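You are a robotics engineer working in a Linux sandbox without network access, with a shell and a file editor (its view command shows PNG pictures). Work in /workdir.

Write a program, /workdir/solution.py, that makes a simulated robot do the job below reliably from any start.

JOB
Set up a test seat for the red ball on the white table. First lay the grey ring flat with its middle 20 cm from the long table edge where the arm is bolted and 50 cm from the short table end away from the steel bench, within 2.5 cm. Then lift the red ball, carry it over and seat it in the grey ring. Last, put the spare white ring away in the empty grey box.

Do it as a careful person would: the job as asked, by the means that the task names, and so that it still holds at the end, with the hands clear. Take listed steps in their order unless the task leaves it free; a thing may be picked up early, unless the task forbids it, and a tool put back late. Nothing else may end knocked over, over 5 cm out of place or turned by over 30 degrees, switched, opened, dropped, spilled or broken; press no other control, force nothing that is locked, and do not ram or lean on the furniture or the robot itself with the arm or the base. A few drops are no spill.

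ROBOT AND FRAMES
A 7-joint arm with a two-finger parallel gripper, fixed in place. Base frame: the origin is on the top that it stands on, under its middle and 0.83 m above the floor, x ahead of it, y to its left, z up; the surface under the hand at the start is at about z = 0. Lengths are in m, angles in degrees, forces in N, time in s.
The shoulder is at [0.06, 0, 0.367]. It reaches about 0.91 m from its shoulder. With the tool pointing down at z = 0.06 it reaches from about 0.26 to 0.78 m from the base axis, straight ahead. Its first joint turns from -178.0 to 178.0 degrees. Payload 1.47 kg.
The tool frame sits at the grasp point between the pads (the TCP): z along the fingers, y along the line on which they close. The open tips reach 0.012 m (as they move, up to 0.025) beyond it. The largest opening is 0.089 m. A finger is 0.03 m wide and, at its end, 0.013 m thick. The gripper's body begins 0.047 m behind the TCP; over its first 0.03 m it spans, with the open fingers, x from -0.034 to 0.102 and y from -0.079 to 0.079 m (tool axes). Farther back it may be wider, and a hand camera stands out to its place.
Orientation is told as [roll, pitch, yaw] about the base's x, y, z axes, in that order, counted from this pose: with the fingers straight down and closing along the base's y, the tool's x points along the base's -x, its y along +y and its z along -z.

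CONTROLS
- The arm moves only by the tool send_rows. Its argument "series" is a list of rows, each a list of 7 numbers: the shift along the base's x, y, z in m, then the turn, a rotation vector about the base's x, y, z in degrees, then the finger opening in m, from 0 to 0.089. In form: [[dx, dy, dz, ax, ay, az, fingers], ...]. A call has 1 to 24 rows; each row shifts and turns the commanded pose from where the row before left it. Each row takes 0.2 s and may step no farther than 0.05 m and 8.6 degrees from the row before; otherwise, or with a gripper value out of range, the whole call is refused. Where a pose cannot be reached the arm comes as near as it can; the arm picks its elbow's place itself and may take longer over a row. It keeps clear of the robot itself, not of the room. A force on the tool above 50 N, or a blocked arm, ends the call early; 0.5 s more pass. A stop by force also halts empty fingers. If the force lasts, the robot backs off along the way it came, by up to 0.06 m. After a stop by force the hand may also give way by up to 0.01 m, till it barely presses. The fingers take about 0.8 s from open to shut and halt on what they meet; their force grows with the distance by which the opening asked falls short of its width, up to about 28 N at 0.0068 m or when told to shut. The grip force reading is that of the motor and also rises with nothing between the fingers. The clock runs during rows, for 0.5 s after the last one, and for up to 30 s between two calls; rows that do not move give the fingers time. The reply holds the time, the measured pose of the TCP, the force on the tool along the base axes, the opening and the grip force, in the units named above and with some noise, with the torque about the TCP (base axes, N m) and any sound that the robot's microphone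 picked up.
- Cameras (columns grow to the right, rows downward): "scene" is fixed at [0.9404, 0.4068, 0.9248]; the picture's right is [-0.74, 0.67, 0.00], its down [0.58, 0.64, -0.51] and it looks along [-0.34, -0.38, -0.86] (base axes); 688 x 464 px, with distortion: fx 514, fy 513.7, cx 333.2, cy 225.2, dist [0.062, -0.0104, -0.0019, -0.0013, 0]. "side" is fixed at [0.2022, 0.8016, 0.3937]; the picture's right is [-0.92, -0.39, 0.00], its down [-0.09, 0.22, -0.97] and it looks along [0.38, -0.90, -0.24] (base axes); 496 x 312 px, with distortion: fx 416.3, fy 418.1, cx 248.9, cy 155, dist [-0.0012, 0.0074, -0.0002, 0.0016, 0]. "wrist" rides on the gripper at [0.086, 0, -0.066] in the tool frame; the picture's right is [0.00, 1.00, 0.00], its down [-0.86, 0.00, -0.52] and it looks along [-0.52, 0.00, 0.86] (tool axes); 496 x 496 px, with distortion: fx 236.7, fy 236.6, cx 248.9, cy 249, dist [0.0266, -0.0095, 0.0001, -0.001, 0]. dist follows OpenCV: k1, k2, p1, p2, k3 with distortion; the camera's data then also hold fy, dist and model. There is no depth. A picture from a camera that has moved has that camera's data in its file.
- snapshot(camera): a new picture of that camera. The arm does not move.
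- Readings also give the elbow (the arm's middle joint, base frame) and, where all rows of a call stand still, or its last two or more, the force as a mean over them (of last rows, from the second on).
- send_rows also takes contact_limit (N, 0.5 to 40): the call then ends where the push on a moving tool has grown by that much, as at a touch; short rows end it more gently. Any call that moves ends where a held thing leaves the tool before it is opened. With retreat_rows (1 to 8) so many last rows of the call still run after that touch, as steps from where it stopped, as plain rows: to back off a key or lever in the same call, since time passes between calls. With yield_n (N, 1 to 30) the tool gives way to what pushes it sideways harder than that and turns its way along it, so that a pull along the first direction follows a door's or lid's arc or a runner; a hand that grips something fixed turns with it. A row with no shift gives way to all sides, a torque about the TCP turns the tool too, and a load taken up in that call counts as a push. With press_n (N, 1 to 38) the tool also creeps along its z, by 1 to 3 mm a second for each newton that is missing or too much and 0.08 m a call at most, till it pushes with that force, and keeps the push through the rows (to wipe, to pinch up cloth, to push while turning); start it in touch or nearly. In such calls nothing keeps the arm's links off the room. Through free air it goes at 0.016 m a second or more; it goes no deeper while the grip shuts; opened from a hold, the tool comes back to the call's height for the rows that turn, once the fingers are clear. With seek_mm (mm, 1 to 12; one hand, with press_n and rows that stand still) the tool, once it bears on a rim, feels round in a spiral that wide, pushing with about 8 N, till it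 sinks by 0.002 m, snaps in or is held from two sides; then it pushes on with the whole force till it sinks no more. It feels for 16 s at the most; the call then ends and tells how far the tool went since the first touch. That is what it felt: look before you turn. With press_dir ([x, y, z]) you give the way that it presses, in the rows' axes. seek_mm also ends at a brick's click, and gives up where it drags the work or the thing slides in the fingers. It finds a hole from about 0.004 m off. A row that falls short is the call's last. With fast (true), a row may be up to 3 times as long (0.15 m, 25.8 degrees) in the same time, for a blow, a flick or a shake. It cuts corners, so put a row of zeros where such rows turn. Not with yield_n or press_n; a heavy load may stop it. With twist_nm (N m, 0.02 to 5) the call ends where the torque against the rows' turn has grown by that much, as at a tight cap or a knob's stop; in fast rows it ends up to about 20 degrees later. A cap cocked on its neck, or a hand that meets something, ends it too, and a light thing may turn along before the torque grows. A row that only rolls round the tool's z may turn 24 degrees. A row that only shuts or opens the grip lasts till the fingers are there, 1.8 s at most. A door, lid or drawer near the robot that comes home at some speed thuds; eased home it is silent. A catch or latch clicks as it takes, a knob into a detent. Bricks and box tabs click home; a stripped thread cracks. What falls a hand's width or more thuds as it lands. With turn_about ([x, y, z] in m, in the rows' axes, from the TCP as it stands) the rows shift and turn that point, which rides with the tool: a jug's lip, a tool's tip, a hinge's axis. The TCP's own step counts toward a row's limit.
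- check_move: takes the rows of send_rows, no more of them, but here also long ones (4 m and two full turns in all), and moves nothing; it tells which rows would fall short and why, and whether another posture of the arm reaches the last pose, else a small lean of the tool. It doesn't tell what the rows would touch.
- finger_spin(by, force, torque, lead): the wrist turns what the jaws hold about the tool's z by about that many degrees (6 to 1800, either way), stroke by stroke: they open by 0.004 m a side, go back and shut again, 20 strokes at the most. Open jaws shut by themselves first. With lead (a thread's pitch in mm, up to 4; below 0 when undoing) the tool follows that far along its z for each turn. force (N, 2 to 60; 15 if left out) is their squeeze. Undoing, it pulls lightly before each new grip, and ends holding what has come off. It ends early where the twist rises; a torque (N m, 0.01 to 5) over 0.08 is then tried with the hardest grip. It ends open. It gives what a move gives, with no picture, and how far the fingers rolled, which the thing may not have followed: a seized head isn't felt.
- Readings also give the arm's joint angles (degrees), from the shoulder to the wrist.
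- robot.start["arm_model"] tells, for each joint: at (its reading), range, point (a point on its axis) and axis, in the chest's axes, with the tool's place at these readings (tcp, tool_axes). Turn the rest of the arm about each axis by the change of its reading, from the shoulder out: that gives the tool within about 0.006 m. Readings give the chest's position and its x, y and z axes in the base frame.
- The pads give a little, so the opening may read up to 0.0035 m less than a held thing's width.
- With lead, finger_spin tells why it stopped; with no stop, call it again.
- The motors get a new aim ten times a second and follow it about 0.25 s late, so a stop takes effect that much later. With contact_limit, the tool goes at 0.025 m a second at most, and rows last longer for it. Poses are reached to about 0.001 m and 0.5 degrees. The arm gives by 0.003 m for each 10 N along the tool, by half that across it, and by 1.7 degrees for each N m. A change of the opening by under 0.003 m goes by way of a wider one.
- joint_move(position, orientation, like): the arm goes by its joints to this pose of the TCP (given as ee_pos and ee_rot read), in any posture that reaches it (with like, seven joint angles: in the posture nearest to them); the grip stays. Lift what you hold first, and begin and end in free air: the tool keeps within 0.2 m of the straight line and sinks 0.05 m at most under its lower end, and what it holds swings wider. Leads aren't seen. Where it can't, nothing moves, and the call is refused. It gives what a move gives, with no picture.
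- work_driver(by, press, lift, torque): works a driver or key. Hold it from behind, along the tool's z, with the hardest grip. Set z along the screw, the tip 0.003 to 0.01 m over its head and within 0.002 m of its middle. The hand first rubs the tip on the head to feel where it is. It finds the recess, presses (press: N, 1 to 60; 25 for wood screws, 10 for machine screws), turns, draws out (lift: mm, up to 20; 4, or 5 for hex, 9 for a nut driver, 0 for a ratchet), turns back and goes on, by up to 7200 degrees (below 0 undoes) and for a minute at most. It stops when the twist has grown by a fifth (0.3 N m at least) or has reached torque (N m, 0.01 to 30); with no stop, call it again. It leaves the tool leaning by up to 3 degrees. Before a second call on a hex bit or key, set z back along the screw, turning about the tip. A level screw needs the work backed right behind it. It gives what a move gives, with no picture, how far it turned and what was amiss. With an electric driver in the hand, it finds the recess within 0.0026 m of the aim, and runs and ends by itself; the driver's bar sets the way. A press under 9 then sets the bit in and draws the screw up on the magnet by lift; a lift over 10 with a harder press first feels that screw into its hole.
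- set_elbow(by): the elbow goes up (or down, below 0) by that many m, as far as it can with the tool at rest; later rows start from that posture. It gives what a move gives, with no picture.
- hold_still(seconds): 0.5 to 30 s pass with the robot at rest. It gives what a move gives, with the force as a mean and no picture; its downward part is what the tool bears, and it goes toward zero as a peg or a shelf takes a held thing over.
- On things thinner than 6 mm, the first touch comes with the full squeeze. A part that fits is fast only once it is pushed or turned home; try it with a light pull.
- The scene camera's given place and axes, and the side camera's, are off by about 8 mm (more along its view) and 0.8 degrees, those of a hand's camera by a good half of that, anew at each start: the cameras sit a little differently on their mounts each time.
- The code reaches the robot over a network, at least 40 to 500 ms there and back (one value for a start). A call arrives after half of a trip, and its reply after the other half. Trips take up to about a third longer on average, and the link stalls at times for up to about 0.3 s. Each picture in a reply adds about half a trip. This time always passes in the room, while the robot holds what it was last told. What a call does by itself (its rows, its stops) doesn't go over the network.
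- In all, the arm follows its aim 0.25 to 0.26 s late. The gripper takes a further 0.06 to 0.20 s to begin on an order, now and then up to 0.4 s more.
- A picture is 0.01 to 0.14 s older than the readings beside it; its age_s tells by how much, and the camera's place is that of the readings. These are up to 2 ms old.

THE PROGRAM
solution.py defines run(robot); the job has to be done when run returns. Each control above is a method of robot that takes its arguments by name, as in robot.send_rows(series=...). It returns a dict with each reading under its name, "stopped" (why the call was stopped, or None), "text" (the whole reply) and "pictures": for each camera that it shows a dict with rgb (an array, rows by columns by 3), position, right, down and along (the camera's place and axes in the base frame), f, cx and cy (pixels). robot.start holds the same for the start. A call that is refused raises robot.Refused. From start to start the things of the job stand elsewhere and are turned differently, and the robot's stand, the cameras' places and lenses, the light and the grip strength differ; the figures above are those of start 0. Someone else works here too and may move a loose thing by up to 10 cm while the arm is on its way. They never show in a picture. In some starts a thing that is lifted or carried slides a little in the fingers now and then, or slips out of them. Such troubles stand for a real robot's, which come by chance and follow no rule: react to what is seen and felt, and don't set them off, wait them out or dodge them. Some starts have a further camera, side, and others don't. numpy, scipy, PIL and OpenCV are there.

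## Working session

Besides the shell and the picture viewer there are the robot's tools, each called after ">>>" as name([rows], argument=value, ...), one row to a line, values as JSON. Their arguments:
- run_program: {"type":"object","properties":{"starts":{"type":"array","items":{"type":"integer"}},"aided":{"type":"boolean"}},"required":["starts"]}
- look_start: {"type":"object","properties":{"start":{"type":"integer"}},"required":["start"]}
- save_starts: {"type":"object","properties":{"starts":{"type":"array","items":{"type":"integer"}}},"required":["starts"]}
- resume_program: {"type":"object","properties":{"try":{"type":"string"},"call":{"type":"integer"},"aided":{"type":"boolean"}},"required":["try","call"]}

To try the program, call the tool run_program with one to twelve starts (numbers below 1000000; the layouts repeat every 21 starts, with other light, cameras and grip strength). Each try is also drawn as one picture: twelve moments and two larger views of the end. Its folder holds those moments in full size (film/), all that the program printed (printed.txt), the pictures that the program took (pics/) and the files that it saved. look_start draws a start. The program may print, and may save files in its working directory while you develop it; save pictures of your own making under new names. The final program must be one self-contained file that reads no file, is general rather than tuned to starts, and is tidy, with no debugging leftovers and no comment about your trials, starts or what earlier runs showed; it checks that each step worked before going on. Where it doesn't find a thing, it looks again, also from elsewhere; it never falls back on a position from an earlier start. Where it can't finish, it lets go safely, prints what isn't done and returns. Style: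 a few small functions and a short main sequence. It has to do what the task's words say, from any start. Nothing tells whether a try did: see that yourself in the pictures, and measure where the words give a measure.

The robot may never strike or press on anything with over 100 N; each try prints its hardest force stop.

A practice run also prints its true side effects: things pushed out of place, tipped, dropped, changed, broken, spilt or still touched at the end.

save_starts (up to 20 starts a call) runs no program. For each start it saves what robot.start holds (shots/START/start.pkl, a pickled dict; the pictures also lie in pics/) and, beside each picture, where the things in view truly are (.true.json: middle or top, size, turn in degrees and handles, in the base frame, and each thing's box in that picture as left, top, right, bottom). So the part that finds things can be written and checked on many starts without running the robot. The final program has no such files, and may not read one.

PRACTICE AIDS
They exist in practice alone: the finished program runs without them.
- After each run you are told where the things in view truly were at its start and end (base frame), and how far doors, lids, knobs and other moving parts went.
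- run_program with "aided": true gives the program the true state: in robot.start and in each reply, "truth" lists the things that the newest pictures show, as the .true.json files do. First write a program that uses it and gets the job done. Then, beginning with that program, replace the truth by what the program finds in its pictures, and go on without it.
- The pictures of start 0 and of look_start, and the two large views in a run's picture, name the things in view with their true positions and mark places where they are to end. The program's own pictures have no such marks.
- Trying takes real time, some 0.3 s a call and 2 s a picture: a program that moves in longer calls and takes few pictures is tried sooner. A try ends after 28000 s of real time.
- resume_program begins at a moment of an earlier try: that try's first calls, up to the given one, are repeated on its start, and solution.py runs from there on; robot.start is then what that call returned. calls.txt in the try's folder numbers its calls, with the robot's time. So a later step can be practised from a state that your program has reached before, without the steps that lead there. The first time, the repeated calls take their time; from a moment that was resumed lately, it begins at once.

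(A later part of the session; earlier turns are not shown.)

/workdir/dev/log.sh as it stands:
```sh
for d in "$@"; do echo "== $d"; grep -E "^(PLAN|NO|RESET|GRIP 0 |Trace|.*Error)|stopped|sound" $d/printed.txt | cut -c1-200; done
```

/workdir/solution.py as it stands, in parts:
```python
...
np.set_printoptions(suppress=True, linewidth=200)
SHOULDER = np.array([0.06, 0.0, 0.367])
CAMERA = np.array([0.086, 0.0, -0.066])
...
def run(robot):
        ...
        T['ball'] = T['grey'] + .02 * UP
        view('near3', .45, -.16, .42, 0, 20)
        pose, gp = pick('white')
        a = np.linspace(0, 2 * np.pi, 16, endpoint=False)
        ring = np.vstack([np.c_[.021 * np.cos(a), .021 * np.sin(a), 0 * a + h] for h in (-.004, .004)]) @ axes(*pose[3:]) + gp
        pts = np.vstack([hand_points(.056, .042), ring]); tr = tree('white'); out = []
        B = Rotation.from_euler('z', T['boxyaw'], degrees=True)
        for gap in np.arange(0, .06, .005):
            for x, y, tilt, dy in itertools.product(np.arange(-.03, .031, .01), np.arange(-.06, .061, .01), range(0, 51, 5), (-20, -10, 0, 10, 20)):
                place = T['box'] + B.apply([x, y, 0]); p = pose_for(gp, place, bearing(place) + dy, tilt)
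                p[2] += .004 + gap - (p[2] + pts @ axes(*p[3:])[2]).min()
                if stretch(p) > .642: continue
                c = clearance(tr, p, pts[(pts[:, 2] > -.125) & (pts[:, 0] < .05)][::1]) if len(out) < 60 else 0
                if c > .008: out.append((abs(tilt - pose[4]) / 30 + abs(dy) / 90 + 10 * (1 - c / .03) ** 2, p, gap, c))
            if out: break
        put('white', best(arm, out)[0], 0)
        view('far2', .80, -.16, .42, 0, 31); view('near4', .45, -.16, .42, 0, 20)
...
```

>>> run_program(starts=[0,2,8,9], aided=true)

```text
start 0: the program ran to its end; ended at 148 s after 92 calls; force stops 0; side effects: none; picture: runs/006_start0/film.png
truly, at the start (base frame, m): ball seat middle [0.721, 0.076, 0.004], turned 2.0 degrees; front strip of the white table top [0.37, 0.03, 0.0], turned 180.0 degrees; test ball middle [0.42, 0.1, 0.019], turned -18.0 degrees; grey ball seat top [0.721, 0.076, 0.005], turned 2.0 degrees; ball seat middle [0.276, 0.008, 0.004], turned -142.0 degrees; spare box top [0.902, 0.021, 0.004], turned -165.0 degrees; test ball middle [0.38, -0.18, 0.023], turned 180.0 degrees; hose fitting middle [0.54, -0.21, 0.016], turned -157.0 degrees; test ball middle [0.32, -0.18, 0.023], turned 180.0 degrees; hose fitting middle [0.54, -0.25, 0.016], turned -111.0 degrees; hose fitting middle [0.6, -0.21, 0.016], turned 180.0 degrees; ball tray middle [0.32, -0.21, 0.005], turned 180.0 degrees; parts box middle [0.57, -0.27, 0.03], turned 179.0 degrees; hose fitting middle [0.54, -0.29, 0.016], turned -65.0 degrees; test ball middle [0.26, -0.18, 0.023], turned 180.0 degrees; hose fitting middle [0.6, -0.25, 0.016], turned -134.0 degrees
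truly, at the end (base frame, m): ball seat middle [0.6, -0.042, 0.004], turned 0.0 degrees; front strip of the white table top [0.37, 0.03, 0.0], turned 180.0 degrees; test ball middle [0.6, -0.042, 0.024], turned -37.0 degrees; grey ball seat top [0.6, -0.042, 0.005], turned 0.0 degrees; ball seat middle [0.918, 0.045, 0.008], turned -125.0 degrees; spare box top [0.902, 0.021, 0.004], turned -165.0 degrees; test ball middle [0.38, -0.18, 0.023], turned 180.0 degrees; test ball middle [0.32, -0.18, 0.023], turned 180.0 degrees; test ball middle [0.26, -0.18, 0.023], turned 180.0 degrees; ball tray middle [0.32, -0.21, 0.005], turned 180.0 degrees; hose fitting middle [0.54, -0.21, 0.016], turned -157.0 degrees; hose fitting middle [0.54, -0.25, 0.016], turned -111.0 degrees; hose fitting middle [0.6, -0.21, 0.016], turned 180.0 degrees; puck middle [0.14, -0.18, 0.014], turned 180.0 degrees; parts box middle [0.57, -0.27, 0.03], turned 179.0 degrees
d by as much a [0.9, -0.3, -0.6] 0.0377 [-7.1, 42.5, 2.7, 109.4, -3.7, 28.3, 2.5] []
GRIP 0.052 0.052 0.2 [-0.6, -0.3, 0.0] [0.5997, -0.0415, 0.0347] None
MOVE 78.1 [ 0.6    -0.041   0.1254 -4.3419  0.    ] err [ 0.6  0.   0.  -0.1 -0.2] None [-0.2, 0.5, -0.3] 0.052 [-7.6, 30.5, 3.5, 111.3, -2.7, 38.5, 1.8] []
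MOVE 81.3 [ 0.3918 -0.      0.3286 -0.     20.    ] err [ 0.3  0.   0.  -0.1 -0. ] None [-0.1, 0.6, -0.2] 0.052 [-4.4, -44.1, 4.4, 159.8, 4.6, 44.2, -3.3] []
GRIP 0.062 0.0625 0.1 [0.4, -0.5, 0.9] [0.3923, 0.0001, 0.3285] None
PLAN 0.5 [ 0.275  0.008  0.026  2.121 -5.   ] [array([0.0025   , 0.       , 0.0220571]), np.float64(0.03)] stretch 0.184
MOVE 85.9 [ 0.2833  0.0083  0.1158  2.1211 -5.    ] err [ 0.6  0.7 -0.4  0.1 -0. ] None [-0.1, 0.6, -0.6] 0.0625 [-3.4, -13.8, 7.2, 174.0, 3.7, 24.8, -2.1] []
MOVE 87.3 [ 0.2785  0.0081  0.0611  2.1211 -5.    ] err [ 0.8  0.5 -0.6 -0.   0.1] None [0.3, -0.6, 0.9] 0.0625 [-5.2, 5.6, 5.5, 173.3, -5.5, 6.2, 3.8] []
MOVE 89.5 [ 0.2754  0.008   0.0262  2.1211 -5.    ] err [ 1.  -0.1 -0.5 -0.   0.1] None [-0.2, 0.2, 0.4] 0.0625 [2.0, 18.3, -2.6, 171.1, -8.7, -4.6, 6.1] []
GRIP 0 0.0415 28.0 [0.2, -0.2, 0.6] [0.2764, 0.008, 0.0261] None
MOVE 94.0 [ 0.2833  0.0083  0.1158  2.1211 -5.    ] err [ 0.1 -0.8  0.1 -0.   0.2] None [0.2, 0.3, 0.0] 0.0415 [-9.7, -14.4, 14.7, 174.1, 9.3, 25.0, -6.2] []
PLAN 5.943 [ 0.891  0.039  0.047 12.902 40.   ] [np.float64(0.01), np.float64(0.010255479154853718)] stretch 0.642
MOVE 133.7 [ 0.8344  0.0264  0.1159 12.9017 40.    ] err [ 0.5  1.4  0.2 -0.3  0.1] None [-0.4, -0.3, -0.3] 0.0415 [-11.1, 61.4, 15.5, 79.5, -12.6, 1.8, -8.5] []
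MOVE 135.9 [ 0.8783  0.0364  0.0623 12.9017 40.    ] err [ 0.   1.5 -0.6 -0.3  0.1] None [0.4, -0.2, 0.1] 0.0415 [-6.9, 79.6, 16.1, 53.3, -11.9, 9.5, -11.0] []
MOVE 137.3 [ 0.8908  0.0393  0.047  12.9017 40.    ] err [ 0.9  0.7 -0.1 -0.3  0.2] None [-0.3, -0.5, -0.1] 0.0415 [-4.7, 88.5, 17.3, 38.3, -11.1, 15.2, -13.2] []
GRIP 0.056 0.0558 0.0 [0.2, -1.0, -0.8] [0.8914, 0.0396, 0.0463] None
MOVE 141.3 [ 0.8344  0.0264  0.1159 12.9017 40.    ] err [ 0.3  1.3 -0.6 -0.3  0.1] None [0.5, 0.5, 0.2] 0.0558 [-11.0, 61.5, 15.4, 79.4, -12.3, 1.7, -8.7] []
MOVE 143.8 [ 0.7603 -0.      0.3191 -0.     31.    ] err [ 0.9  1.  -0.  -0.2  0.3] None [0.4, 0.4, 0.2] 0.0558 [-7.2, 26.5, 8.4, 95.7, -7.5, 26.8, 5.2] []
MOVE 147.7 [ 0.3918 -0.      0.3286 -0.     20.    ] err [-0.1  0.7 -0.9 -0.3  0.2] None [-0.5, -1.0, -0.4] 0.0558 [-8.1, -44.5, 8.3, 160.1, 8.5, 44.2, -6.1] []

start 2: the program ran to its end; ended at 110 s after 85 calls; force stops 0; side effects: none; picture: runs/006_start2/film.png
truly, at the start (base frame, m): ball seat middle [0.355, 0.443, 0.004], turned -144.0 degrees; front strip of the white table top [0.205, 0.248, 0.0], turned -135.0 degrees; test ball middle [0.168, 0.221, 0.019], turned -15.0 degrees; grey ball seat top [0.355, 0.443, 0.005], turned -144.0 degrees; ball seat middle [0.435, 0.455, 0.004], turned 134.0 degrees; spare box top [0.547, 0.587, 0.004], turned -132.0 degrees
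truly, at the end (base frame, m): ball seat middle [0.417, 0.36, 0.004], turned -141.0 degrees; front strip of the white table top [0.205, 0.248, 0.0], turned -135.0 degrees; test ball middle [0.417, 0.36, 0.024], turned -5.0 degrees; grey ball seat top [0.417, 0.36, 0.005], turned -141.0 degrees; ball seat middle [0.568, 0.609, 0.008], turned 133.0 degrees; spare box top [0.547, 0.587, 0.004], turned -132.0 degrees; test ball middle [0.361, 0.106, 0.023], turned -135.0 degrees; test ball middle [0.318, 0.064, 0.023], turned -135.0 degrees; hose fitting middle [0.495, 0.198, 0.016], turned -112.0 degrees; test ball middle [0.276, 0.021, 0.023], turned -135.0 degrees; ball tray middle [0.339, 0.042, 0.005], turned -135.0 degrees; hose fitting middle [0.537, 0.241, 0.016], turned -135.0 degrees; hose fitting middle [0.523, 0.17, 0.016], turned -66.0 degrees; parts box middle [0.559, 0.177, 0.03], turned -136.0 degrees; hose fitting middle [0.566, 0.212, 0.016], turned -89.0 degrees; hose fitting middle [0.552, 0.142, 0.016], turned -20.0 degrees
5 [24.7, 40.1, 19.2, 117.0, -27.0, 27.2, 18.3] []
GRIP 0.052 0.0521 0.0 [0.7, 0.0, -0.4] [0.4173, 0.3599, 0.0394] None
MOVE 70.6 [ 0.417   0.36    0.1289 45.2397  0.    ] err [-0.6 -0.8 -0.6 -0.   0.1] None [0.1, -0.2, -0.4] 0.0521 [19.6, 27.4, 26.0, 119.8, -19.3, 36.7, 13.5] []
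MOVE 73.5 [ 0.2767  0.2773  0.3286 45.     20.    ] err [-0.1 -0.2 -1.   0.   0.3] None [0.5, 1.1, 0.5] 0.0521 [26.2, -42.7, 26.2, 156.4, 23.0, 44.5, -9.6] []
GRIP 0.062 0.0621 0.1 [-0.1, 0.4, 0.1] [0.2766, 0.2772, 0.3274] None
PLAN 0.0 [ 0.435  0.455  0.025 50.505  0.   ] [array([-0.        ,  0.        ,  0.02097495]), np.float64(0.02398331315309216)] stretch 0.522
MOVE 78.9 [ 0.435   0.455   0.115  50.5055  0.    ] err [-0.5 -0.4 -2.  -0.1  0.3] None [0.1, 0.7, 0.1] 0.0621 [26.7, 43.0, 27.9, 98.1, -26.9, 45.3, 17.0] []
MOVE 80.1 [ 0.435   0.455   0.06   50.5055  0.    ] err [-1.2  0.6 -1.1 -0.2  0.2] None [0.3, 0.4, -0.7] 0.0621 [29.1, 49.4, 24.8, 96.4, -29.4, 40.5, 18.5] []
MOVE 82.2 [ 0.435   0.455   0.025  50.5055  0.    ] err [-0.4  0.2 -1.5 -0.1  0.1] None [-0.1, -0.7, -0.7] 0.0621 [30.5, 53.9, 22.7, 94.7, -30.8, 37.6, 19.2] []
GRIP 0 0.0415 27.8 [0.7, -0.2, 2.7] [0.435, 0.4557, 0.0243] None
MOVE 86.4 [ 0.435   0.455   0.115  50.5055  0.    ] err [-0.5 -0.4 -0.6 -0.2  0.2] None [-0.4, -0.7, -0.1] 0.0415 [27.2, 42.8, 27.3, 98.0, -25.9, 45.5, 16.3] []
PLAN 3.414 [ 0.561  0.602  0.035 50.232 25.   ] [np.float64(0.0), np.float64(0.014758562005802703)] stretch 0.626
MOVE 96.2 [ 0.5371  0.5732  0.117  50.2317 25.    ] err [-0.3 -1.7 -1.1 -0.1  0.3] None [-0.2, -0.5, -0.1] 0.0415 [34.9, 57.9, 19.8, 77.2, -33.6, 24.2, 20.1] []
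MOVE 98.2 [ 0.556   0.596   0.0536 50.2317 25.    ] err [ 0.1 -0.3 -0.7 -0.   0.3] None [0.1, 0.4, -0.8] 0.0415 [38.6, 73.0, 18.9, 59.4, -32.3, 26.2, 16.6] []
MOVE 99.6 [ 0.5614  0.6025  0.0355 50.2317 25.    ] err [ 0.1 -1.1  0.3 -0.   0.3] None [-0.1, 0.1, 0.2] 0.0415 [39.8, 78.0, 19.1, 52.6, -31.5, 27.7, 14.9] []
GRIP 0.056 0.0554 0.0 [0.1, -0.2, -0.1] [0.5615, 0.6016, 0.0358] None
MOVE 103.3 [ 0.5371  0.5732  0.117  50.2317 25.    ] err [ 0.5 -0.5 -0.2 -0.   0.3] None [-0.9, -0.4, 0.4] 0.0554 [34.1, 58.4, 21.2, 76.6, -35.3, 24.9, 20.9] []
MOVE 105.8 [ 0.5373  0.5379  0.3191 45.     31.    ] err [ 0.7 -0.8 -0.3 -0.3  0.2] None [-0.3, 0.3, -0.1] 0.0554 [27.1, 32.6, 26.5, 89.2, -28.1, 31.9, 21.6] []
MOVE 109.5 [ 0.2767  0.2773  0.3286 45.     20.    ] err [-0.5 -0.  -1.5 -0.   0.2] None [0.2, 0.1, -0.2] 0.0554 [27.7, -42.2, 24.9, 156.5, 21.4, 44.1, -8.4] []

start 8: the program ran to its end; ended at 154 s after 86 calls; force stops 0; side effects: none; picture: runs/006_start8/film.png
truly, at the start (base frame, m): ball seat middle [0.531, -0.46, 0.004], turned 123.0 degrees; front strip of the white table top [0.212, -0.17, 0.0], turned 135.0 degrees; test ball middle [0.137, -0.181, 0.019], turned -115.0 degrees; grey ball seat top [0.531, -0.46, 0.005], turned 123.0 degrees; ball seat middle [0.204, -0.04, 0.004], turned -90.0 degrees; spare box top [0.524, -0.702, 0.004], turned 12.0 degrees
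truly, at the end (base frame, m): ball seat middle [0.322, -0.385, 0.004], turned 111.0 degrees; front strip of the white table top [0.212, -0.17, 0.0], turned 135.0 degrees; test ball middle [0.322, -0.385, 0.024], turned -103.0 degrees; grey ball seat top [0.322, -0.385, 0.005], turned 111.0 degrees; ball seat middle [0.531, -0.678, 0.008], turned -122.0 degrees; spare box top [0.524, -0.702, 0.004], turned 12.0 degrees; test ball middle [0.071, -0.325, 0.023], turned 135.0 degrees; hose fitting middle [0.163, -0.46, 0.016], turned 158.0 degrees; hose fitting middle [0.205, -0.502, 0.016], turned 135.0 degrees; test ball middle [0.028, -0.283, 0.023], turned 135.0 degrees; hose fitting middle [0.134, -0.488, 0.016], turned -156.0 degrees; hose fitting middle [0.177, -0.53, 0.016], turned -179.0 degrees; parts box middle [0.141, -0.523, 0.03], turned 134.0 degrees; ball tray middle [0.007, -0.304, 0.005], turned 135.0 degrees; test ball middle [-0.014, -0.24, 0.023], turned 135.0 degrees; hose fitting middle [0.106, -0.516, 0.016], turned -110.0 degrees
1 [-0.2, 0.3, 0.7] [0.323, -0.386, 0.0397] None
MOVE 80.8 [  0.324   -0.385    0.1278 -55.561    0.    ] err [ 0.1  0.   0.8  0.2 -0.1] None [0.3, 0.2, 0.1] 0.0518 [-28.6, 21.5, -26.3, 128.8, 16.9, 33.0, -12.1] []
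MOVE 83.8 [  0.2768  -0.2772   0.3286 -45.      20.    ] err [ 0.8  0.1  0.9 -0.2 -0.1] None [-0.4, -0.1, 0.0] 0.0518 [-29.5, -41.3, -22.5, 156.0, -19.4, 44.3, 7.5] []
GRIP 0.062 0.0623 0.2 [-0.8, -0.3, -1.0] [0.2777, -0.2771, 0.3287] None
PLAN 1.5 [  0.203  -0.04    0.028 -15.524 -15.   ] [array([0.0075    , 0.        , 0.02287874]), np.float64(0.03)] stretch 0.16
MOVE 89.1 [  0.2252  -0.0459   0.115  -15.5241 -15.    ] err [-0.8  1.4  0.8  0.3  0.2] None [0.2, 1.5, -0.6] 0.0623 [-4.2, -18.4, -13.7, 175.8, -8.2, 37.2, 5.9] []
MOVE 90.7 [  0.2115  -0.0421   0.0618 -15.5241 -15.    ] err [ 1.2  1.5  1.   0.3 -0.1] None [-0.1, 0.1, -1.5] 0.0623 [-0.2, 0.6, -14.5, 176.7, 0.2, 17.7, 0.4] []
MOVE 93.1 [  0.2027  -0.0396   0.028  -15.5241 -15.    ] err [1.  0.3 1.3 0.3 0. ] None [0.2, -0.6, 0.7] 0.0623 [-8.4, 14.4, -0.7, 175.4, 16.3, 5.4, -10.3] []
GRIP 0 0.0404 27.8 [-0.3, 0.4, 0.7] [0.2034, -0.0393, 0.0295] None
MOVE 97.4 [  0.2252  -0.0459   0.115  -15.5241 -15.    ] err [-1.4  0.1  0.4  0.2  0. ] None [-0.8, -0.7, -0.2] 0.0404 [2.3, -18.8, -22.4, 175.5, -13.2, 37.8, 8.7] []
PLAN 5.339 [  0.518  -0.657   0.048 -55.115  25.   ] [np.float64(0.01), np.float64(0.01101265734239663)] stretch 0.641
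MOVE 138.2 [  0.4964  -0.6259   0.1296 -55.1147  25.    ] err [ 0.2 -0.3  0.6 -0.3 -0.2] None [0.7, 0.4, 0.1] 0.0404 [-38.9, 61.3, -24.2, 69.3, 35.5, 30.5, -18.7] []
MOVE 140.7 [  0.5133  -0.6501   0.0662 -55.1147  25.    ] err [-0.3  0.9  0.8 -0.3 -0.2] None [0.0, -0.6, 0.5] 0.0404 [-43.6, 76.9, -23.2, 50.0, 33.9, 33.0, -14.2] []
MOVE 142.2 [  0.5181  -0.6571   0.048  -55.1147  25.    ] err [-0.1  0.5 -1.  -0.2 -0.2] None [-0.4, -0.1, -0.6] 0.0404 [-46.0, 84.1, -23.6, 39.1, 32.4, 35.8, -11.1] []
GRIP 0.056 0.0557 0.0 [-0.1, -0.1, -0.2] [0.5183, -0.6565, 0.0474] None
MOVE 146.4 [  0.4964  -0.6259   0.1296 -55.1147  25.    ] err [ 0.1  1.2  0.6 -0.3 -0.2] None [-0.4, 0.6, -1.2] 0.0557 [-38.2, 61.2, -25.0, 69.9, 36.7, 30.5, -19.3] []
MOVE 149.2 [  0.5374  -0.5378   0.3191 -45.      31.    ] err [-0.3  2.  -0.5 -0.1 -0. ] None [-0.1, -0.4, 0.7] 0.0557 [-25.5, 32.9, -28.5, 89.3, 29.6, 32.4, -22.0] []
MOVE 153.2 [  0.2768  -0.2772   0.3286 -45.      20.    ] err [ 0.9  0.  -0.6  0.   0. ] None [0.5, 0.1, 0.6] 0.0557 [-24.8, -42.7, -27.0, 156.0, -24.5, 45.2, 11.0] []

start 9: the program ran to its end; ended at 150 s after 94 calls; force stops 0; side effects: none; picture: runs/006_start9/film.png
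truly, at the start (base frame, m): ball seat middle [0.26, -0.429, 0.004], turned -14.0 degrees; front strip of the white table top [0.212, -0.24, 0.0], turned 135.0 degrees; test ball middle [0.239, -0.181, 0.019], turned 156.0 degrees; grey ball seat top [0.26, -0.429, 0.005], turned -14.0 degrees; ball seat middle [0.221, -0.092, 0.004], turned -23.0 degrees; spare box top [0.52, -0.731, 0.004], turned 161.0 degrees; test ball middle [0.071, -0.396, 0.023], turned 135.0 degrees; hose fitting middle [0.163, -0.53, 0.016], turned 158.0 degrees; hose fitting middle [0.205, -0.573, 0.016], turned 135.0 degrees; test ball middle [0.028, -0.354, 0.023], turned 135.0 degrees; hose fitting middle [0.134, -0.559, 0.016], turned -156.0 degrees; hose fitting middle [0.177, -0.601, 0.016], turned -179.0 degrees
truly, at the end (base frame, m): ball seat middle [0.325, -0.452, 0.004], turned 45.0 degrees; front strip of the white table top [0.212, -0.24, 0.0], turned 135.0 degrees; test ball middle [0.325, -0.452, 0.024], turned 141.0 degrees; grey ball seat top [0.325, -0.452, 0.005], turned 45.0 degrees; ball seat middle [0.559, -0.739, 0.008], turned -50.0 degrees; spare box top [0.52, -0.731, 0.004], turned 161.0 degrees; test ball middle [0.071, -0.396, 0.023], turned 135.0 degrees; test ball middle [0.028, -0.354, 0.023], turned 135.0 degrees; hose fitting middle [0.163, -0.53, 0.016], turned 158.0 degrees; test ball middle [-0.014, -0.311, 0.023], turned 135.0 degrees; ball tray middle [0.007, -0.375, 0.005], turned 135.0 degrees; hose fitting middle [0.205, -0.573, 0.016], turned 135.0 degrees; hose fitting middle [0.134, -0.559, 0.016], turned -156.0 degrees; parts box middle [0.141, -0.594, 0.03], turned 134.0 degrees; hose fitting middle [0.177, -0.601, 0.016], turned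 -179.0 degrees; hose fitting middle [0.106, -0.587, 0.016], turned -110.0 degrees
 0.2 [-0.3, 0.3, -0.3] [0.3246, -0.4511, 0.0344] None
MOVE 82.2 [  0.325   -0.452    0.1254 -59.6176   0.    ] err [-1.3 -0.7  0.7 -0.1 -0.2] None [0.8, 0.4, -0.5] 0.0518 [-29.9, 32.1, -31.2, 114.8, 25.3, 40.0, -17.3] []
MOVE 85.1 [  0.2418  -0.3122   0.3286 -45.      20.    ] err [ 0.2 -0.7  0.4  0.2 -0.2] None [0.0, 1.1, 1.2] 0.0518 [-29.8, -41.0, -31.1, 153.8, -22.3, 44.7, 0.6] []
GRIP 0.062 0.0621 0.0 [-0.3, -0.7, 0.6] [0.2421, -0.3129, 0.3289] None
PLAN 1.0 [  0.22   -0.092   0.027 -29.745 -10.   ] [array([0.005     , 0.        , 0.02269194]), np.float64(0.03)] stretch 0.174
MOVE 89.5 [  0.2337  -0.0993   0.1158 -29.7449 -10.    ] err [-1.   1.   0.1  0.1 -0.3] None [0.8, -0.2, 0.2] 0.0621 [-11.5, -16.6, -22.7, 174.1, -12.8, 32.2, 8.3] []
MOVE 90.7 [  0.2254  -0.0945   0.0617 -29.7449 -10.    ] err [-0.3 -0.1 -0.1  0.1 -0.4] None [0.2, 0.7, -0.8] 0.0621 [-4.2, 3.3, -22.8, 174.4, 8.5, 13.1, -5.8] []
MOVE 92.8 [  0.2201  -0.0915   0.0272 -29.7449 -10.    ] err [ 0.1  0.  -0.2  0.1 -0.3] None [-0.3, -1.0, -0.1] 0.0621 [-20.0, 16.9, 1.7, 171.0, 38.0, 2.7, -26.8] []
GRIP 0 0.0414 27.6 [0.0, -0.8, 0.2] [0.22, -0.0915, 0.0272] None
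MOVE 97.1 [  0.2337  -0.0993   0.1158 -29.7449 -10.    ] err [ 1.3 -0.9  0.7  0.1 -0.3] None [-0.2, 0.7, 0.9] 0.0414 [-1.2, -17.7, -35.6, 173.3, -20.1, 33.3, 13.1] []
PLAN 6.941 [  0.525  -0.699   0.056 -56.362  45.   ] [np.float64(0.02), np.float64(0.008558939911936079)] stretch 0.64
MOVE 136.8 [  0.4899  -0.6461   0.1195 -56.3616  45.    ] err [-0.3 -0.3  0.2  0.2  0. ] None [0.7, -0.1, -0.1] 0.0408 [-45.2, 62.3, -7.6, 73.6, 70.0, -0.6, -60.1] []
MOVE 138.9 [  0.5173  -0.6873   0.07   -56.3616  45.    ] err [ 0.8  0.4 -0.6  0.2  0. ] None [-1.1, 0.1, -0.1] 0.0408 [-43.1, 82.7, -21.3, 48.7, 60.0, 9.0, -37.8] []
MOVE 140.3 [  0.5251  -0.699    0.0559 -56.3616  45.    ] err [0.4 0.8 0.1 0.2 0. ] None [-0.3, 0.0, 0.3] 0.0408 [-45.0, 91.2, -26.9, 36.1, 55.3, 13.4, -27.5] []
GRIP 0.056 0.0562 0.3 [0.4, 0.0, 0.5] [0.5254, -0.6981, 0.0557] None
MOVE 144.0 [  0.4899  -0.6461   0.1195 -56.3616  45.    ] err [-0.2 -0.6  0.3  0.2  0. ] None [0.1, -0.4, 0.2] 0.0562 [-44.0, 62.6, -9.5, 73.2, 72.5, 0.4, -61.2] []
MOVE 146.4 [  0.5024  -0.5728   0.3191 -45.      31.    ] err [-0.8  0.5 -0.8  0.1 -0.1] None [-0.1, -0.6, 0.5] 0.0562 [-24.9, 36.6, -36.7, 86.1, 40.9, 37.2, -32.8] []
MOVE 150.0 [  0.2418  -0.3122   0.3286 -45.      20.    ] err [ 1.4 -0.6 -0.3  0.  -0.2] None [-0.3, 0.3, 0.5] 0.0562 [-25.4, -42.5, -34.9, 153.5, -26.9, 45.9, 4.4] []
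```

```bash
cd /workdir; python3 - <<'E'
s=open('solution.py').read()
s=s.replace("SHOULDER = np","import builtins\nLOG = open('log.txt', 'w')\ndef print(*a): builtins.print(*a, file=LOG, flush=True)\nSHOULDER = np",1)
s=s.replace("np.arange(-.03, .031, .01), np.arange(-.06, .061, .01), range(0, 51, 5), (-20, -10, 0, 10, 20)","np.arange(-.03, .031, .01), np.arange(-.06, .061, .02), range(15, 46, 5), (0,)")
open('solution.py','w').write(s)
E
sed -i 's/printed.txt/log.txt/' dev/log.sh
```

```text
(no output)
```

>>> run_program(starts=[22,24,25,26,27,28,31,32,33,35,38,39], aided=true)

```text
start 22: the program ran to its end; ended at 138 s after 86 calls; force stops 0; side effects: none; picture: runs/007_start22/film.png
truly, at the start (base frame, m): ball seat middle [0.715, 0.066, 0.004], turned 77.0 degrees; front strip of the white table top [0.27, 0.03, 0.0], turned 180.0 degrees; test ball middle [0.272, -0.031, 0.019], turned 68.0 degrees; grey ball seat top [0.715, 0.066, 0.005], turned 77.0 degrees; ball seat middle [0.586, 0.136, 0.004], turned 25.0 degrees; spare box top [0.889, -0.163, 0.004], turned -83.0 degrees; hose fitting middle [0.44, -0.21, 0.016], turned -157.0 degrees; hose fitting middle [0.5, -0.21, 0.016], turned 180.0 degrees; hose fitting middle [0.44, -0.25, 0.016], turned -111.0 degrees; hose fitting middle [0.5, -0.25, 0.016], turned -134.0 degrees; parts box middle [0.47, -0.27, 0.03], turned 179.0 degrees; test ball middle [0.28, -0.18, 0.023], turned 180.0 degrees; hose fitting middle [0.44, -0.29, 0.016], turned -65.0 degrees; hose fitting middle [0.5, -0.29, 0.016], turned -88.0 degrees; slot nut middle [0.61, -0.21, 0.008], turned -157.0 degrees; hose fitting middle [0.44, -0.33, 0.016], turned -19.0 degrees
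truly, at the end (base frame, m): ball seat middle [0.528, -0.025, 0.004], turned 64.0 degrees; front strip of the white table top [0.27, 0.03, 0.0], turned 180.0 degrees; test ball middle [0.528, -0.025, 0.024], turned 73.0 degrees; grey ball seat top [0.528, -0.025, 0.005], turned 64.0 degrees; ball seat middle [0.852, -0.176, 0.008], turned 2.0 degrees; spare box top [0.889, -0.163, 0.004], turned -83.0 degrees; test ball middle [0.28, -0.18, 0.023], turned 180.0 degrees; hose fitting middle [0.44, -0.21, 0.016], turned -157.0 degrees; hose fitting middle [0.5, -0.21, 0.016], turned 180.0 degrees; test ball middle [0.22, -0.18, 0.023], turned 180.0 degrees; hose fitting middle [0.44, -0.25, 0.016], turned -111.0 degrees; hose fitting middle [0.5, -0.25, 0.016], turned -134.0 degrees; parts box middle [0.47, -0.27, 0.03], turned 179.0 degrees; test ball middle [0.16, -0.18, 0.023], turned 180.0 degrees; ball tray middle [0.22, -0.21, 0.005], turned 180.0 degrees; hose fitting middle [0.44, -0.29, 0.016], turned -65.0 degrees

start 24: the program ran to its end; ended at 118 s after 87 calls; force stops 0; side effects: none; picture: runs/007_start24/film.png
truly, at the start (base frame, m): ball seat middle [0.375, -0.394, 0.004], turned 71.0 degrees; front strip of the white table top [0.177, -0.205, 0.0], turned 135.0 degrees; test ball middle [0.137, -0.27, 0.019], turned -67.0 degrees; grey ball seat top [0.375, -0.394, 0.005], turned 71.0 degrees; ball seat middle [0.096, -0.199, 0.004], turned 43.0 degrees; spare box top [0.486, -0.66, 0.004], turned -43.0 degrees
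truly, at the end (base frame, m): ball seat middle [0.288, -0.414, 0.004], turned 62.0 degrees; front strip of the white table top [0.177, -0.205, 0.0], turned 135.0 degrees; test ball middle [0.288, -0.414, 0.024], turned -55.0 degrees; grey ball seat top [0.288, -0.414, 0.005], turned 62.0 degrees; ball seat middle [0.494, -0.667, 0.008], turned 66.0 degrees; spare box top [0.487, -0.661, 0.004], turned -43.0 degrees; test ball middle [0.035, -0.361, 0.023], turned 135.0 degrees; hose fitting middle [0.127, -0.495, 0.016], turned 158.0 degrees; test ball middle [-0.007, -0.318, 0.023], turned 135.0 degrees; hose fitting middle [0.17, -0.537, 0.016], turned 135.0 degrees; hose fitting middle [0.099, -0.523, 0.016], turned -156.0 degrees; hose fitting middle [0.141, -0.566, 0.016], turned -179.0 degrees; parts box middle [0.106, -0.559, 0.03], turned 134.0 degrees; test ball middle [-0.049, -0.276, 0.023], turned 135.0 degrees; ball tray middle [-0.028, -0.339, 0.005], turned 135.0 degrees; hose fitting middle [0.071, -0.552, 0.016], turned -110.0 degrees

start 25: the program ran to its end; ended at 130 s after 86 calls; force stops 0; side effects: spare box was pushed out of place; picture: runs/007_start25/film.png
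truly, at the start (base frame, m): ball seat middle [0.332, 0.376, 0.004], turned 157.0 degrees; front strip of the white table top [0.24, 0.212, 0.0], turned -135.0 degrees; test ball middle [0.25, 0.087, 0.019], turned 66.0 degrees; grey ball seat top [0.332, 0.376, 0.005], turned 157.0 degrees; ball seat middle [0.153, 0.259, 0.004], turned -30.0 degrees; spare box top [0.66, 0.55, 0.004], turned 136.0 degrees; test ball middle [0.396, 0.071, 0.023], turned -135.0 degrees; test ball middle [0.354, 0.028, 0.023], turned -135.0 degrees; ball tray middle [0.375, 0.007, 0.005], turned -135.0 degrees; test ball middle [0.311, -0.014, 0.023], turned -135.0 degrees; hose fitting middle [0.559, 0.134, 0.016], turned -66.0 degrees; hose fitting middle [0.587, 0.106, 0.016], turned -20.0 degrees; hose fitting middle [0.53, 0.163, 0.016], turned -112.0 degrees; cross screwdriver middle [0.537, -0.113, 0.015], turned -129.0 degrees; hose fitting middle [0.615, 0.078, 0.016], turned 26.0 degrees; parts box middle [0.594, 0.142, 0.03], turned -136.0 degrees
truly, at the end (base frame, m): ball seat middle [0.455, 0.326, 0.004], turned 144.0 degrees; front strip of the white table top [0.24, 0.212, 0.0], turned -135.0 degrees; test ball middle [0.455, 0.326, 0.024], turned 81.0 degrees; grey ball seat top [0.455, 0.326, 0.005], turned 144.0 degrees; ball seat middle [0.434, 0.422, 0.004], turned -61.0 degrees; spare box top [0.711, 0.577, 0.004], turned 133.0 degrees; test ball middle [0.396, 0.071, 0.023], turned -135.0 degrees; test ball middle [0.354, 0.028, 0.023], turned -135.0 degrees; hose fitting middle [0.53, 0.163, 0.016], turned -112.0 degrees; test ball middle [0.311, -0.014, 0.023], turned -135.0 degrees; ball tray middle [0.375, 0.007, 0.005], turned -135.0 degrees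; hose fitting middle [0.573, 0.205, 0.016], turned -135.0 degrees; hose fitting middle [0.559, 0.134, 0.016], turned -66.0 degrees; parts box middle [0.594, 0.142, 0.03], turned -136.0 degrees; hose fitting middle [0.601, 0.177, 0.016], turned -89.0 degrees; hose fitting middle [0.587, 0.106, 0.016], turned -20.0 degrees

start 26: the program ran to its end; ended at 115 s after 85 calls; force stops 0; side effects: none; picture: runs/007_start26/film.png
truly, at the start (base frame, m): ball seat middle [0.334, 0.289, 0.004], turned 143.0 degrees; front strip of the white table top [0.24, 0.212, 0.0], turned -135.0 degrees; test ball middle [0.226, 0.277, 0.019], turned 171.0 degrees; grey ball seat top [0.334, 0.289, 0.005], turned 143.0 degrees; ball seat middle [0.467, 0.253, 0.004], turned 149.0 degrees; spare box top [0.632, 0.501, 0.004], turned -126.0 degrees; hose fitting middle [0.53, 0.163, 0.016], turned -112.0 degrees; hose fitting middle [0.573, 0.205, 0.016], turned -135.0 degrees; test ball middle [0.396, 0.071, 0.023], turned -135.0 degrees; hose fitting middle [0.559, 0.134, 0.016], turned -66.0 degrees; hose fitting middle [0.601, 0.177, 0.016], turned -89.0 degrees; parts box middle [0.632, 0.501, 0.03], turned -126.0 degrees; test ball middle [0.354, 0.028, 0.023], turned -135.0 degrees; slot nut middle [0.65, 0.283, 0.008], turned -112.0 degrees; parts box middle [0.594, 0.142, 0.03], turned -136.0 degrees; hose fitting middle [0.587, 0.106, 0.016], turned -20.0 degrees
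truly, at the end (base frame, m): ball seat middle [0.453, 0.325, 0.004], turned 167.0 degrees; front strip of the white table top [0.24, 0.212, 0.0], turned -135.0 degrees; test ball middle [0.453, 0.325, 0.024], turned -178.0 degrees; grey ball seat top [0.453, 0.325, 0.005], turned 167.0 degrees; ball seat middle [0.638, 0.507, 0.008], turned 85.0 degrees; spare box top [0.632, 0.501, 0.004], turned -126.0 degrees; test ball middle [0.396, 0.071, 0.023], turned -135.0 degrees; test ball middle [0.354, 0.028, 0.023], turned -135.0 degrees; hose fitting middle [0.53, 0.163, 0.016], turned -112.0 degrees; test ball middle [0.311, -0.014, 0.023], turned -135.0 degrees; ball tray middle [0.375, 0.007, 0.005], turned -135.0 degrees; hose fitting middle [0.573, 0.205, 0.016], turned -135.0 degrees; hose fitting middle [0.559, 0.134, 0.016], turned -66.0 degrees; parts box middle [0.594, 0.142, 0.03], turned -136.0 degrees; hose fitting middle [0.601, 0.177, 0.016], turned -89.0 degrees; hose fitting middle [0.587, 0.106, 0.016], turned -20.0 degrees

start 27: the program ran to its end; ended at 151 s after 87 calls; force stops 0; side effects: none; picture: runs/007_start27/film.png
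truly, at the start (base frame, m): ball seat middle [0.561, 0.609, 0.004], turned -94.0 degrees; front strip of the white table top [0.205, 0.177, 0.0], turned -135.0 degrees; test ball middle [0.206, 0.326, 0.019], turned 137.0 degrees; grey ball seat top [0.561, 0.609, 0.005], turned -94.0 degrees; ball seat middle [0.356, 0.143, 0.004], turned 177.0 degrees; spare box top [0.727, 0.488, 0.004], turned 119.0 degrees; test ball middle [0.361, 0.035, 0.023], turned -135.0 degrees; hose fitting middle [0.523, 0.099, 0.016], turned -66.0 degrees; hose fitting middle [0.495, 0.127, 0.016], turned -112.0 degrees; hose fitting middle [0.552, 0.071, 0.016], turned -20.0 degrees; parts box middle [0.559, 0.106, 0.03], turned -136.0 degrees; hose fitting middle [0.58, 0.043, 0.016], turned 26.0 degrees; test ball middle [0.318, -0.007, 0.023], turned -135.0 degrees; hose fitting middle [0.566, 0.142, 0.016], turned -89.0 degrees; hose fitting middle [0.537, 0.17, 0.016], turned -135.0 degrees; hose fitting middle [0.594, 0.113, 0.016], turned -43.0 degrees
truly, at the end (base frame, m): ball seat middle [0.418, 0.29, 0.004], turned -106.0 degrees; front strip of the white table top [0.205, 0.177, 0.0], turned -135.0 degrees; test ball middle [0.418, 0.29, 0.024], turned 110.0 degrees; grey ball seat top [0.418, 0.29, 0.005], turned -106.0 degrees; ball seat middle [0.692, 0.468, 0.008], turned -111.0 degrees; spare box top [0.727, 0.488, 0.004], turned 119.0 degrees; test ball middle [0.361, 0.035, 0.023], turned -135.0 degrees; hose fitting middle [0.495, 0.127, 0.016], turned -112.0 degrees; hose fitting middle [0.537, 0.17, 0.016], turned -135.0 degrees; test ball middle [0.318, -0.007, 0.023], turned -135.0 degrees; hose fitting middle [0.523, 0.099, 0.016], turned -66.0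 degrees; hose fitting middle [0.566, 0.142, 0.016], turned -89.0 degrees; parts box middle [0.559, 0.106, 0.03], turned -136.0 degrees; ball tray middle [0.339, -0.028, 0.005], turned -135.0 degrees; test ball middle [0.276, -0.049, 0.023], turned -135.0 degrees; hose fitting middle [0.552, 0.071, 0.016], turned -20.0 degrees

start 28: the program ran to its end; ended at 126 s after 99 calls; force stops 0; side effects: spare box was pushed out of place; picture: runs/007_start28/film.png
truly, at the start (base frame, m): ball seat middle [0.707, 0.062, 0.004], turned 63.0 degrees; front strip of the white table top [0.22, -0.02, 0.0], turned 180.0 degrees; test ball middle [0.358, 0.068, 0.019], turned -169.0 degrees; grey ball seat top [0.707, 0.062, 0.005], turned 63.0 degrees; ball seat middle [0.269, 0.018, 0.004], turned 150.0 degrees; spare box top [0.879, -0.178, 0.004], turned 164.0 degrees; hose fitting middle [0.45, -0.26, 0.016], turned 180.0 degrees; hose fitting middle [0.39, -0.26, 0.016], turned -157.0 degrees
truly, at the end (base frame, m): ball seat middle [0.451, -0.09, 0.004], turned 46.0 degrees; front strip of the white table top [0.22, -0.02, 0.0], turned 180.0 degrees; test ball middle [0.451, -0.09, 0.024], turned 165.0 degrees; grey ball seat top [0.451, -0.09, 0.005], turned 46.0 degrees; ball seat middle [0.375, -0.016, 0.004], turned 133.0 degrees; hose fitting middle [0.39, -0.26, 0.016], turned -157.0 degrees; hose fitting middle [0.45, -0.26, 0.016], turned 180.0 degrees; test ball middle [0.23, -0.23, 0.023], turned 180.0 degrees; hose fitting middle [0.39, -0.3, 0.016], turned -111.0 degrees; hose fitting middle [0.45, -0.3, 0.016], turned -134.0 degrees; parts box middle [0.42, -0.32, 0.03], turned 179.0 degrees; test ball middle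 [0.17, -0.23, 0.023], turned 180.0 degrees; slot nut middle [0.56, -0.26, 0.008], turned -157.0 degrees; hose fitting middle [0.39, -0.34, 0.016], turned -65.0 degrees; hose fitting middle [0.45, -0.34, 0.016], turned -88.0 degrees; slot nut middle [0.56, -0.3, 0.008], turned -111.0 degrees

start 31: the program ran to its end; ended at 123 s after 88 calls; force stops 0; side effects: none; picture: runs/007_start31/film.png
truly, at the start (base frame, m): ball seat middle [0.649, -0.498, 0.004], turned 119.0 degrees; front strip of the white table top [0.212, -0.17, 0.0], turned 135.0 degrees; test ball middle [0.242, -0.12, 0.019], turned 174.0 degrees; grey ball seat top [0.649, -0.498, 0.005], turned 119.0 degrees; ball seat middle [0.231, -0.367, 0.004], turned 63.0 degrees; spare box top [0.57, -0.642, 0.004], turned -21.0 degrees; test ball middle [0.071, -0.325, 0.023], turned 135.0 degrees; test ball middle [0.028, -0.283, 0.023], turned 135.0 degrees; hose fitting middle [0.163, -0.46, 0.016], turned 158.0 degrees; hose fitting middle [0.134, -0.488, 0.016], turned -156.0 degrees; ball tray middle [0.007, -0.304, 0.005], turned 135.0 degrees; hose fitting middle [0.205, -0.502, 0.016], turned 135.0 degrees; parts box middle [0.141, -0.523, 0.03], turned 134.0 degrees; test ball middle [-0.014, -0.24, 0.023], turned 135.0 degrees; hose fitting middle [0.106, -0.516, 0.016], turned -110.0 degrees; hose fitting middle [0.177, -0.53, 0.016], turned -179.0 degrees
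truly, at the end (base frame, m): ball seat middle [0.322, -0.383, 0.004], turned 144.0 degrees; front strip of the white table top [0.212, -0.17, 0.0], turned 135.0 degrees; test ball middle [0.242, -0.12, 0.019], turned 174.0 degrees; grey ball seat top [0.322, -0.383, 0.005], turned 144.0 degrees; ball seat middle [0.598, -0.657, 0.008], turned 152.0 degrees; spare box top [0.57, -0.642, 0.004], turned -21.0 degrees; test ball middle [0.071, -0.325, 0.023], turned 135.0 degrees; hose fitting middle [0.163, -0.46, 0.016], turned 158.0 degrees; hose fitting middle [0.205, -0.502, 0.016], turned 135.0 degrees; test ball middle [0.028, -0.283, 0.023], turned 135.0 degrees; hose fitting middle [0.134, -0.488, 0.016], turned -156.0 degrees; hose fitting middle [0.177, -0.53, 0.016], turned -179.0 degrees; parts box middle [0.141, -0.523, 0.03], turned 134.0 degrees; ball tray middle [0.007, -0.304, 0.005], turned 135.0 degrees; test ball middle [-0.014, -0.24, 0.023], turned 135.0 degrees; hose fitting middle [0.106, -0.516, 0.016], turned -110.0 degrees

start 32: the program ran to its end; ended at 127 s after 85 calls; force stops 0; side effects: none; picture: runs/007_start32/film.png
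truly, at the start (base frame, m): ball seat middle [0.381, -0.435, 0.004], turned -39.0 degrees; front strip of the white table top [0.212, -0.17, 0.0], turned 135.0 degrees; test ball middle [0.253, -0.164, 0.019], turned 79.0 degrees; grey ball seat top [0.381, -0.435, 0.005], turned -39.0 degrees; ball seat middle [0.484, -0.385, 0.004], turned 80.0 degrees; spare box top [0.537, -0.681, 0.004], turned -93.0 degrees
truly, at the end (base frame, m): ball seat middle [0.323, -0.382, 0.004], turned -40.0 degrees; front strip of the white table top [0.212, -0.17, 0.0], turned 135.0 degrees; test ball middle [0.323, -0.382, 0.024], turned 66.0 degrees; grey ball seat top [0.323, -0.382, 0.005], turned -40.0 degrees; ball seat middle [0.546, -0.718, 0.008], turned 58.0 degrees; spare box top [0.537, -0.681, 0.004], turned -93.0 degrees; test ball middle [0.071, -0.325, 0.023], turned 135.0 degrees; hose fitting middle [0.163, -0.46, 0.016], turned 158.0 degrees; hose fitting middle [0.205, -0.502, 0.016], turned 135.0 degrees; test ball middle [0.028, -0.283, 0.023], turned 135.0 degrees; hose fitting middle [0.134, -0.488, 0.016], turned -156.0 degrees; hose fitting middle [0.177, -0.53, 0.016], turned -179.0 degrees; parts box middle [0.141, -0.523, 0.03], turned 134.0 degrees; ball tray middle [0.007, -0.304, 0.005], turned 135.0 degrees; test ball middle [-0.014, -0.24, 0.023], turned 135.0 degrees; hose fitting middle [0.106, -0.516, 0.016], turned -110.0 degrees

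start 33: the program ran to its end; ended at 143 s after 86 calls; force stops 0; side effects: none; picture: runs/007_start33/film.png
truly, at the start (base frame, m): ball seat middle [0.735, 0.117, 0.004], turned 18.0 degrees; front strip of the white table top [0.27, 0.03, 0.0], turned -180.0 degrees; test ball middle [0.452, 0.054, 0.019], turned -79.0 degrees; grey ball seat top [0.735, 0.117, 0.005], turned 18.0 degrees; ball seat middle [0.293, 0.127, 0.004], turned -104.0 degrees; spare box top [0.883, -0.045, 0.004], turned -77.0 degrees
truly, at the end (base frame, m): ball seat middle [0.504, -0.043, 0.004], turned 3.0 degrees; front strip of the white table top [0.27, 0.03, 0.0], turned -180.0 degrees; test ball middle [0.504, -0.043, 0.024], turned -92.0 degrees; grey ball seat top [0.504, -0.043, 0.005], turned 3.0 degrees; ball seat middle [0.847, -0.066, 0.008], turned -139.0 degrees; spare box top [0.883, -0.045, 0.004], turned -78.0 degrees; test ball middle [0.28, -0.18, 0.023], turned -180.0 degrees; hose fitting middle [0.44, -0.21, 0.016], turned -157.0 degrees; hose fitting middle [0.5, -0.21, 0.016], turned -180.0 degrees; test ball middle [0.22, -0.18, 0.023], turned -180.0 degrees; hose fitting middle [0.44, -0.25, 0.016], turned -111.0 degrees; hose fitting middle [0.5, -0.25, 0.016], turned -134.0 degrees; parts box middle [0.47, -0.27, 0.03], turned 179.0 degrees; ball tray middle [0.22, -0.21, 0.005], turned -180.0 degrees; test ball middle [0.16, -0.18, 0.023], turned -180.0 degrees; hose fitting middle [0.44, -0.29, 0.016], turned -65.0 degrees

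start 35: the program ran to its end; ended at 119 s after 87 calls; force stops 0; side effects: none; picture: runs/007_start35/film.png
truly, at the start (base frame, m): ball seat middle [0.849, -0.02, 0.004], turned 39.0 degrees; front strip of the white table top [0.27, 0.03, 0.0], turned 180.0 degrees; test ball middle [0.416, 0.014, 0.019], turned -6.0 degrees; grey ball seat top [0.849, -0.02, 0.005], turned 39.0 degrees; ball seat middle [0.226, -0.037, 0.004], turned 52.0 degrees; spare box top [0.905, -0.172, 0.004], turned 75.0 degrees; test ball middle [0.28, -0.18, 0.023], turned 180.0 degrees; hose fitting middle [0.44, -0.21, 0.016], turned -157.0 degrees; hose fitting middle [0.44, -0.25, 0.016], turned -111.0 degrees; hose fitting middle [0.44, -0.29, 0.016], turned -65.0 degrees; parts box middle [0.47, -0.27, 0.03], turned 179.0 degrees; test ball middle [0.22, -0.18, 0.023], turned 180.0 degrees; hose fitting middle [0.44, -0.33, 0.016], turned -19.0 degrees; hose fitting middle [0.5, -0.21, 0.016], turned 180.0 degrees; hose fitting middle [0.5, -0.25, 0.016], turned -134.0 degrees; ball tray middle [0.22, -0.21, 0.005], turned 180.0 degrees
truly, at the end (base frame, m): ball seat middle [0.499, -0.04, 0.004], turned 66.0 degrees; front strip of the white table top [0.27, 0.03, 0.0], turned 180.0 degrees; test ball middle [0.499, -0.04, 0.024], turned -13.0 degrees; grey ball seat top [0.499, -0.04, 0.005], turned 66.0 degrees; ball seat middle [0.88, -0.164, 0.008], turned 69.0 degrees; spare box top [0.905, -0.172, 0.004], turned 75.0 degrees; test ball middle [0.28, -0.18, 0.023], turned 180.0 degrees; hose fitting middle [0.44, -0.21, 0.016], turned -157.0 degrees; hose fitting middle [0.5, -0.21, 0.016], turned 180.0 degrees; test ball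 middle [0.22, -0.18, 0.023], turned 180.0 degrees; hose fitting middle [0.44, -0.25, 0.016], turned -111.0 degrees; hose fitting middle [0.5, -0.25, 0.016], turned -134.0 degrees; parts box middle [0.47, -0.27, 0.03], turned 179.0 degrees; ball tray middle [0.22, -0.21, 0.005], turned 180.0 degrees; test ball middle [0.16, -0.18, 0.023], turned 180.0 degrees; hose fitting middle [0.44, -0.29, 0.016], turned -65.0 degrees

start 38: the program ran to its end; ended at 117 s after 86 calls; force stops 0; side effects: none; picture: runs/007_start38/film.png
truly, at the start (base frame, m): ball seat middle [0.655, -0.122, 0.004], turned 90.0 degrees; front strip of the white table top [0.32, -0.02, 0.0], turned 180.0 degrees; test ball middle [0.3, -0.139, 0.019], turned 90.0 degrees; grey ball seat top [0.655, -0.122, 0.005], turned 90.0 degrees; ball seat middle [0.277, 0.01, 0.004], turned -123.0 degrees; spare box top [0.895, -0.099, 0.004], turned 3.0 degrees; test ball middle [0.27, -0.23, 0.023], turned 180.0 degrees; test ball middle [0.21, -0.23, 0.023], turned 180.0 degrees; test ball middle [0.33, -0.23, 0.023], turned 180.0 degrees; ball tray middle [0.27, -0.26, 0.005], turned 180.0 degrees; puck middle [0.09, -0.29, 0.014], turned -32.0 degrees; puck middle [0.09, -0.23, 0.014], turned 180.0 degrees; puck middle [0.09, -0.35, 0.014], turned 116.0 degrees; cross screwdriver middle [0.3, -0.46, 0.015], turned -174.0 degrees; hose fitting middle [0.49, -0.26, 0.016], turned -157.0 degrees; hose fitting middle [0.49, -0.3, 0.016], turned -111.0 degrees
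truly, at the end (base frame, m): ball seat middle [0.55, -0.09, 0.004], turned 92.0 degrees; front strip of the white table top [0.32, -0.02, 0.0], turned 180.0 degrees; test ball middle [0.55, -0.09, 0.024], turned 139.0 degrees; grey ball seat top [0.55, -0.09, 0.005], turned 92.0 degrees; ball seat middle [0.279, 0.012, 0.004], turned -129.0 degrees; spare box top [0.895, -0.099, 0.004], turned 3.0 degrees; test ball middle [0.33, -0.23, 0.023], turned 180.0 degrees; test ball middle [0.27, -0.23, 0.023], turned 180.0 degrees; hose fitting middle [0.49, -0.26, 0.016], turned -157.0 degrees; test ball middle [0.21, -0.23, 0.023], turned 180.0 degrees; ball tray middle [0.27, -0.26, 0.005], turned 180.0 degrees; hose fitting middle [0.55, -0.26, 0.016], turned 180.0 degrees; hose fitting middle [0.49, -0.3, 0.016], turned -111.0 degrees; parts box middle [0.52, -0.32, 0.03], turned 179.0 degrees; hose fitting middle [0.55, -0.3, 0.016], turned -134.0 degrees; hose fitting middle [0.49, -0.34, 0.016], turned -65.0 degrees

start 39: the program ran to its end; ended at 116 s after 86 calls; force stops 0; side effects: none; picture: runs/007_start39/film.png
truly, at the start (base frame, m): ball seat middle [0.732, -0.151, 0.004], turned 22.0 degrees; front strip of the white table top [0.32, -0.02, 0.0], turned 180.0 degrees; test ball middle [0.207, -0.07, 0.019], turned -24.0 degrees; grey ball seat top [0.732, -0.151, 0.005], turned 22.0 degrees; ball seat middle [0.534, 0.073, 0.004], turned 67.0 degrees; spare box top [0.92, -0.089, 0.004], turned -131.0 degrees
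truly, at the end (base frame, m): ball seat middle [0.55, -0.092, 0.004], turned 25.0 degrees; front strip of the white table top [0.32, -0.02, 0.0], turned 180.0 degrees; test ball middle [0.55, -0.092, 0.024], turned -7.0 degrees; grey ball seat top [0.55, -0.092, 0.005], turned 25.0 degrees; ball seat middle [0.939, -0.072, 0.008], turned 49.0 degrees; spare box top [0.92, -0.089, 0.004], turned -131.0 degrees; test ball middle [0.33, -0.23, 0.023], turned 180.0 degrees; test ball middle [0.27, -0.23, 0.023], turned 180.0 degrees; hose fitting middle [0.49, -0.26, 0.016], turned -157.0 degrees; test ball middle [0.21, -0.23, 0.023], turned 180.0 degrees; ball tray middle [0.27, -0.26, 0.005], turned 180.0 degrees; hose fitting middle [0.55, -0.26, 0.016], turned 180.0 degrees; hose fitting middle [0.49, -0.3, 0.016], turned -111.0 degrees; parts box middle [0.52, -0.32, 0.03], turned 179.0 degrees; hose fitting middle [0.55, -0.3, 0.016], turned -134.0 degrees; hose fitting middle [0.49, -0.34, 0.016], turned -65.0 degrees
```

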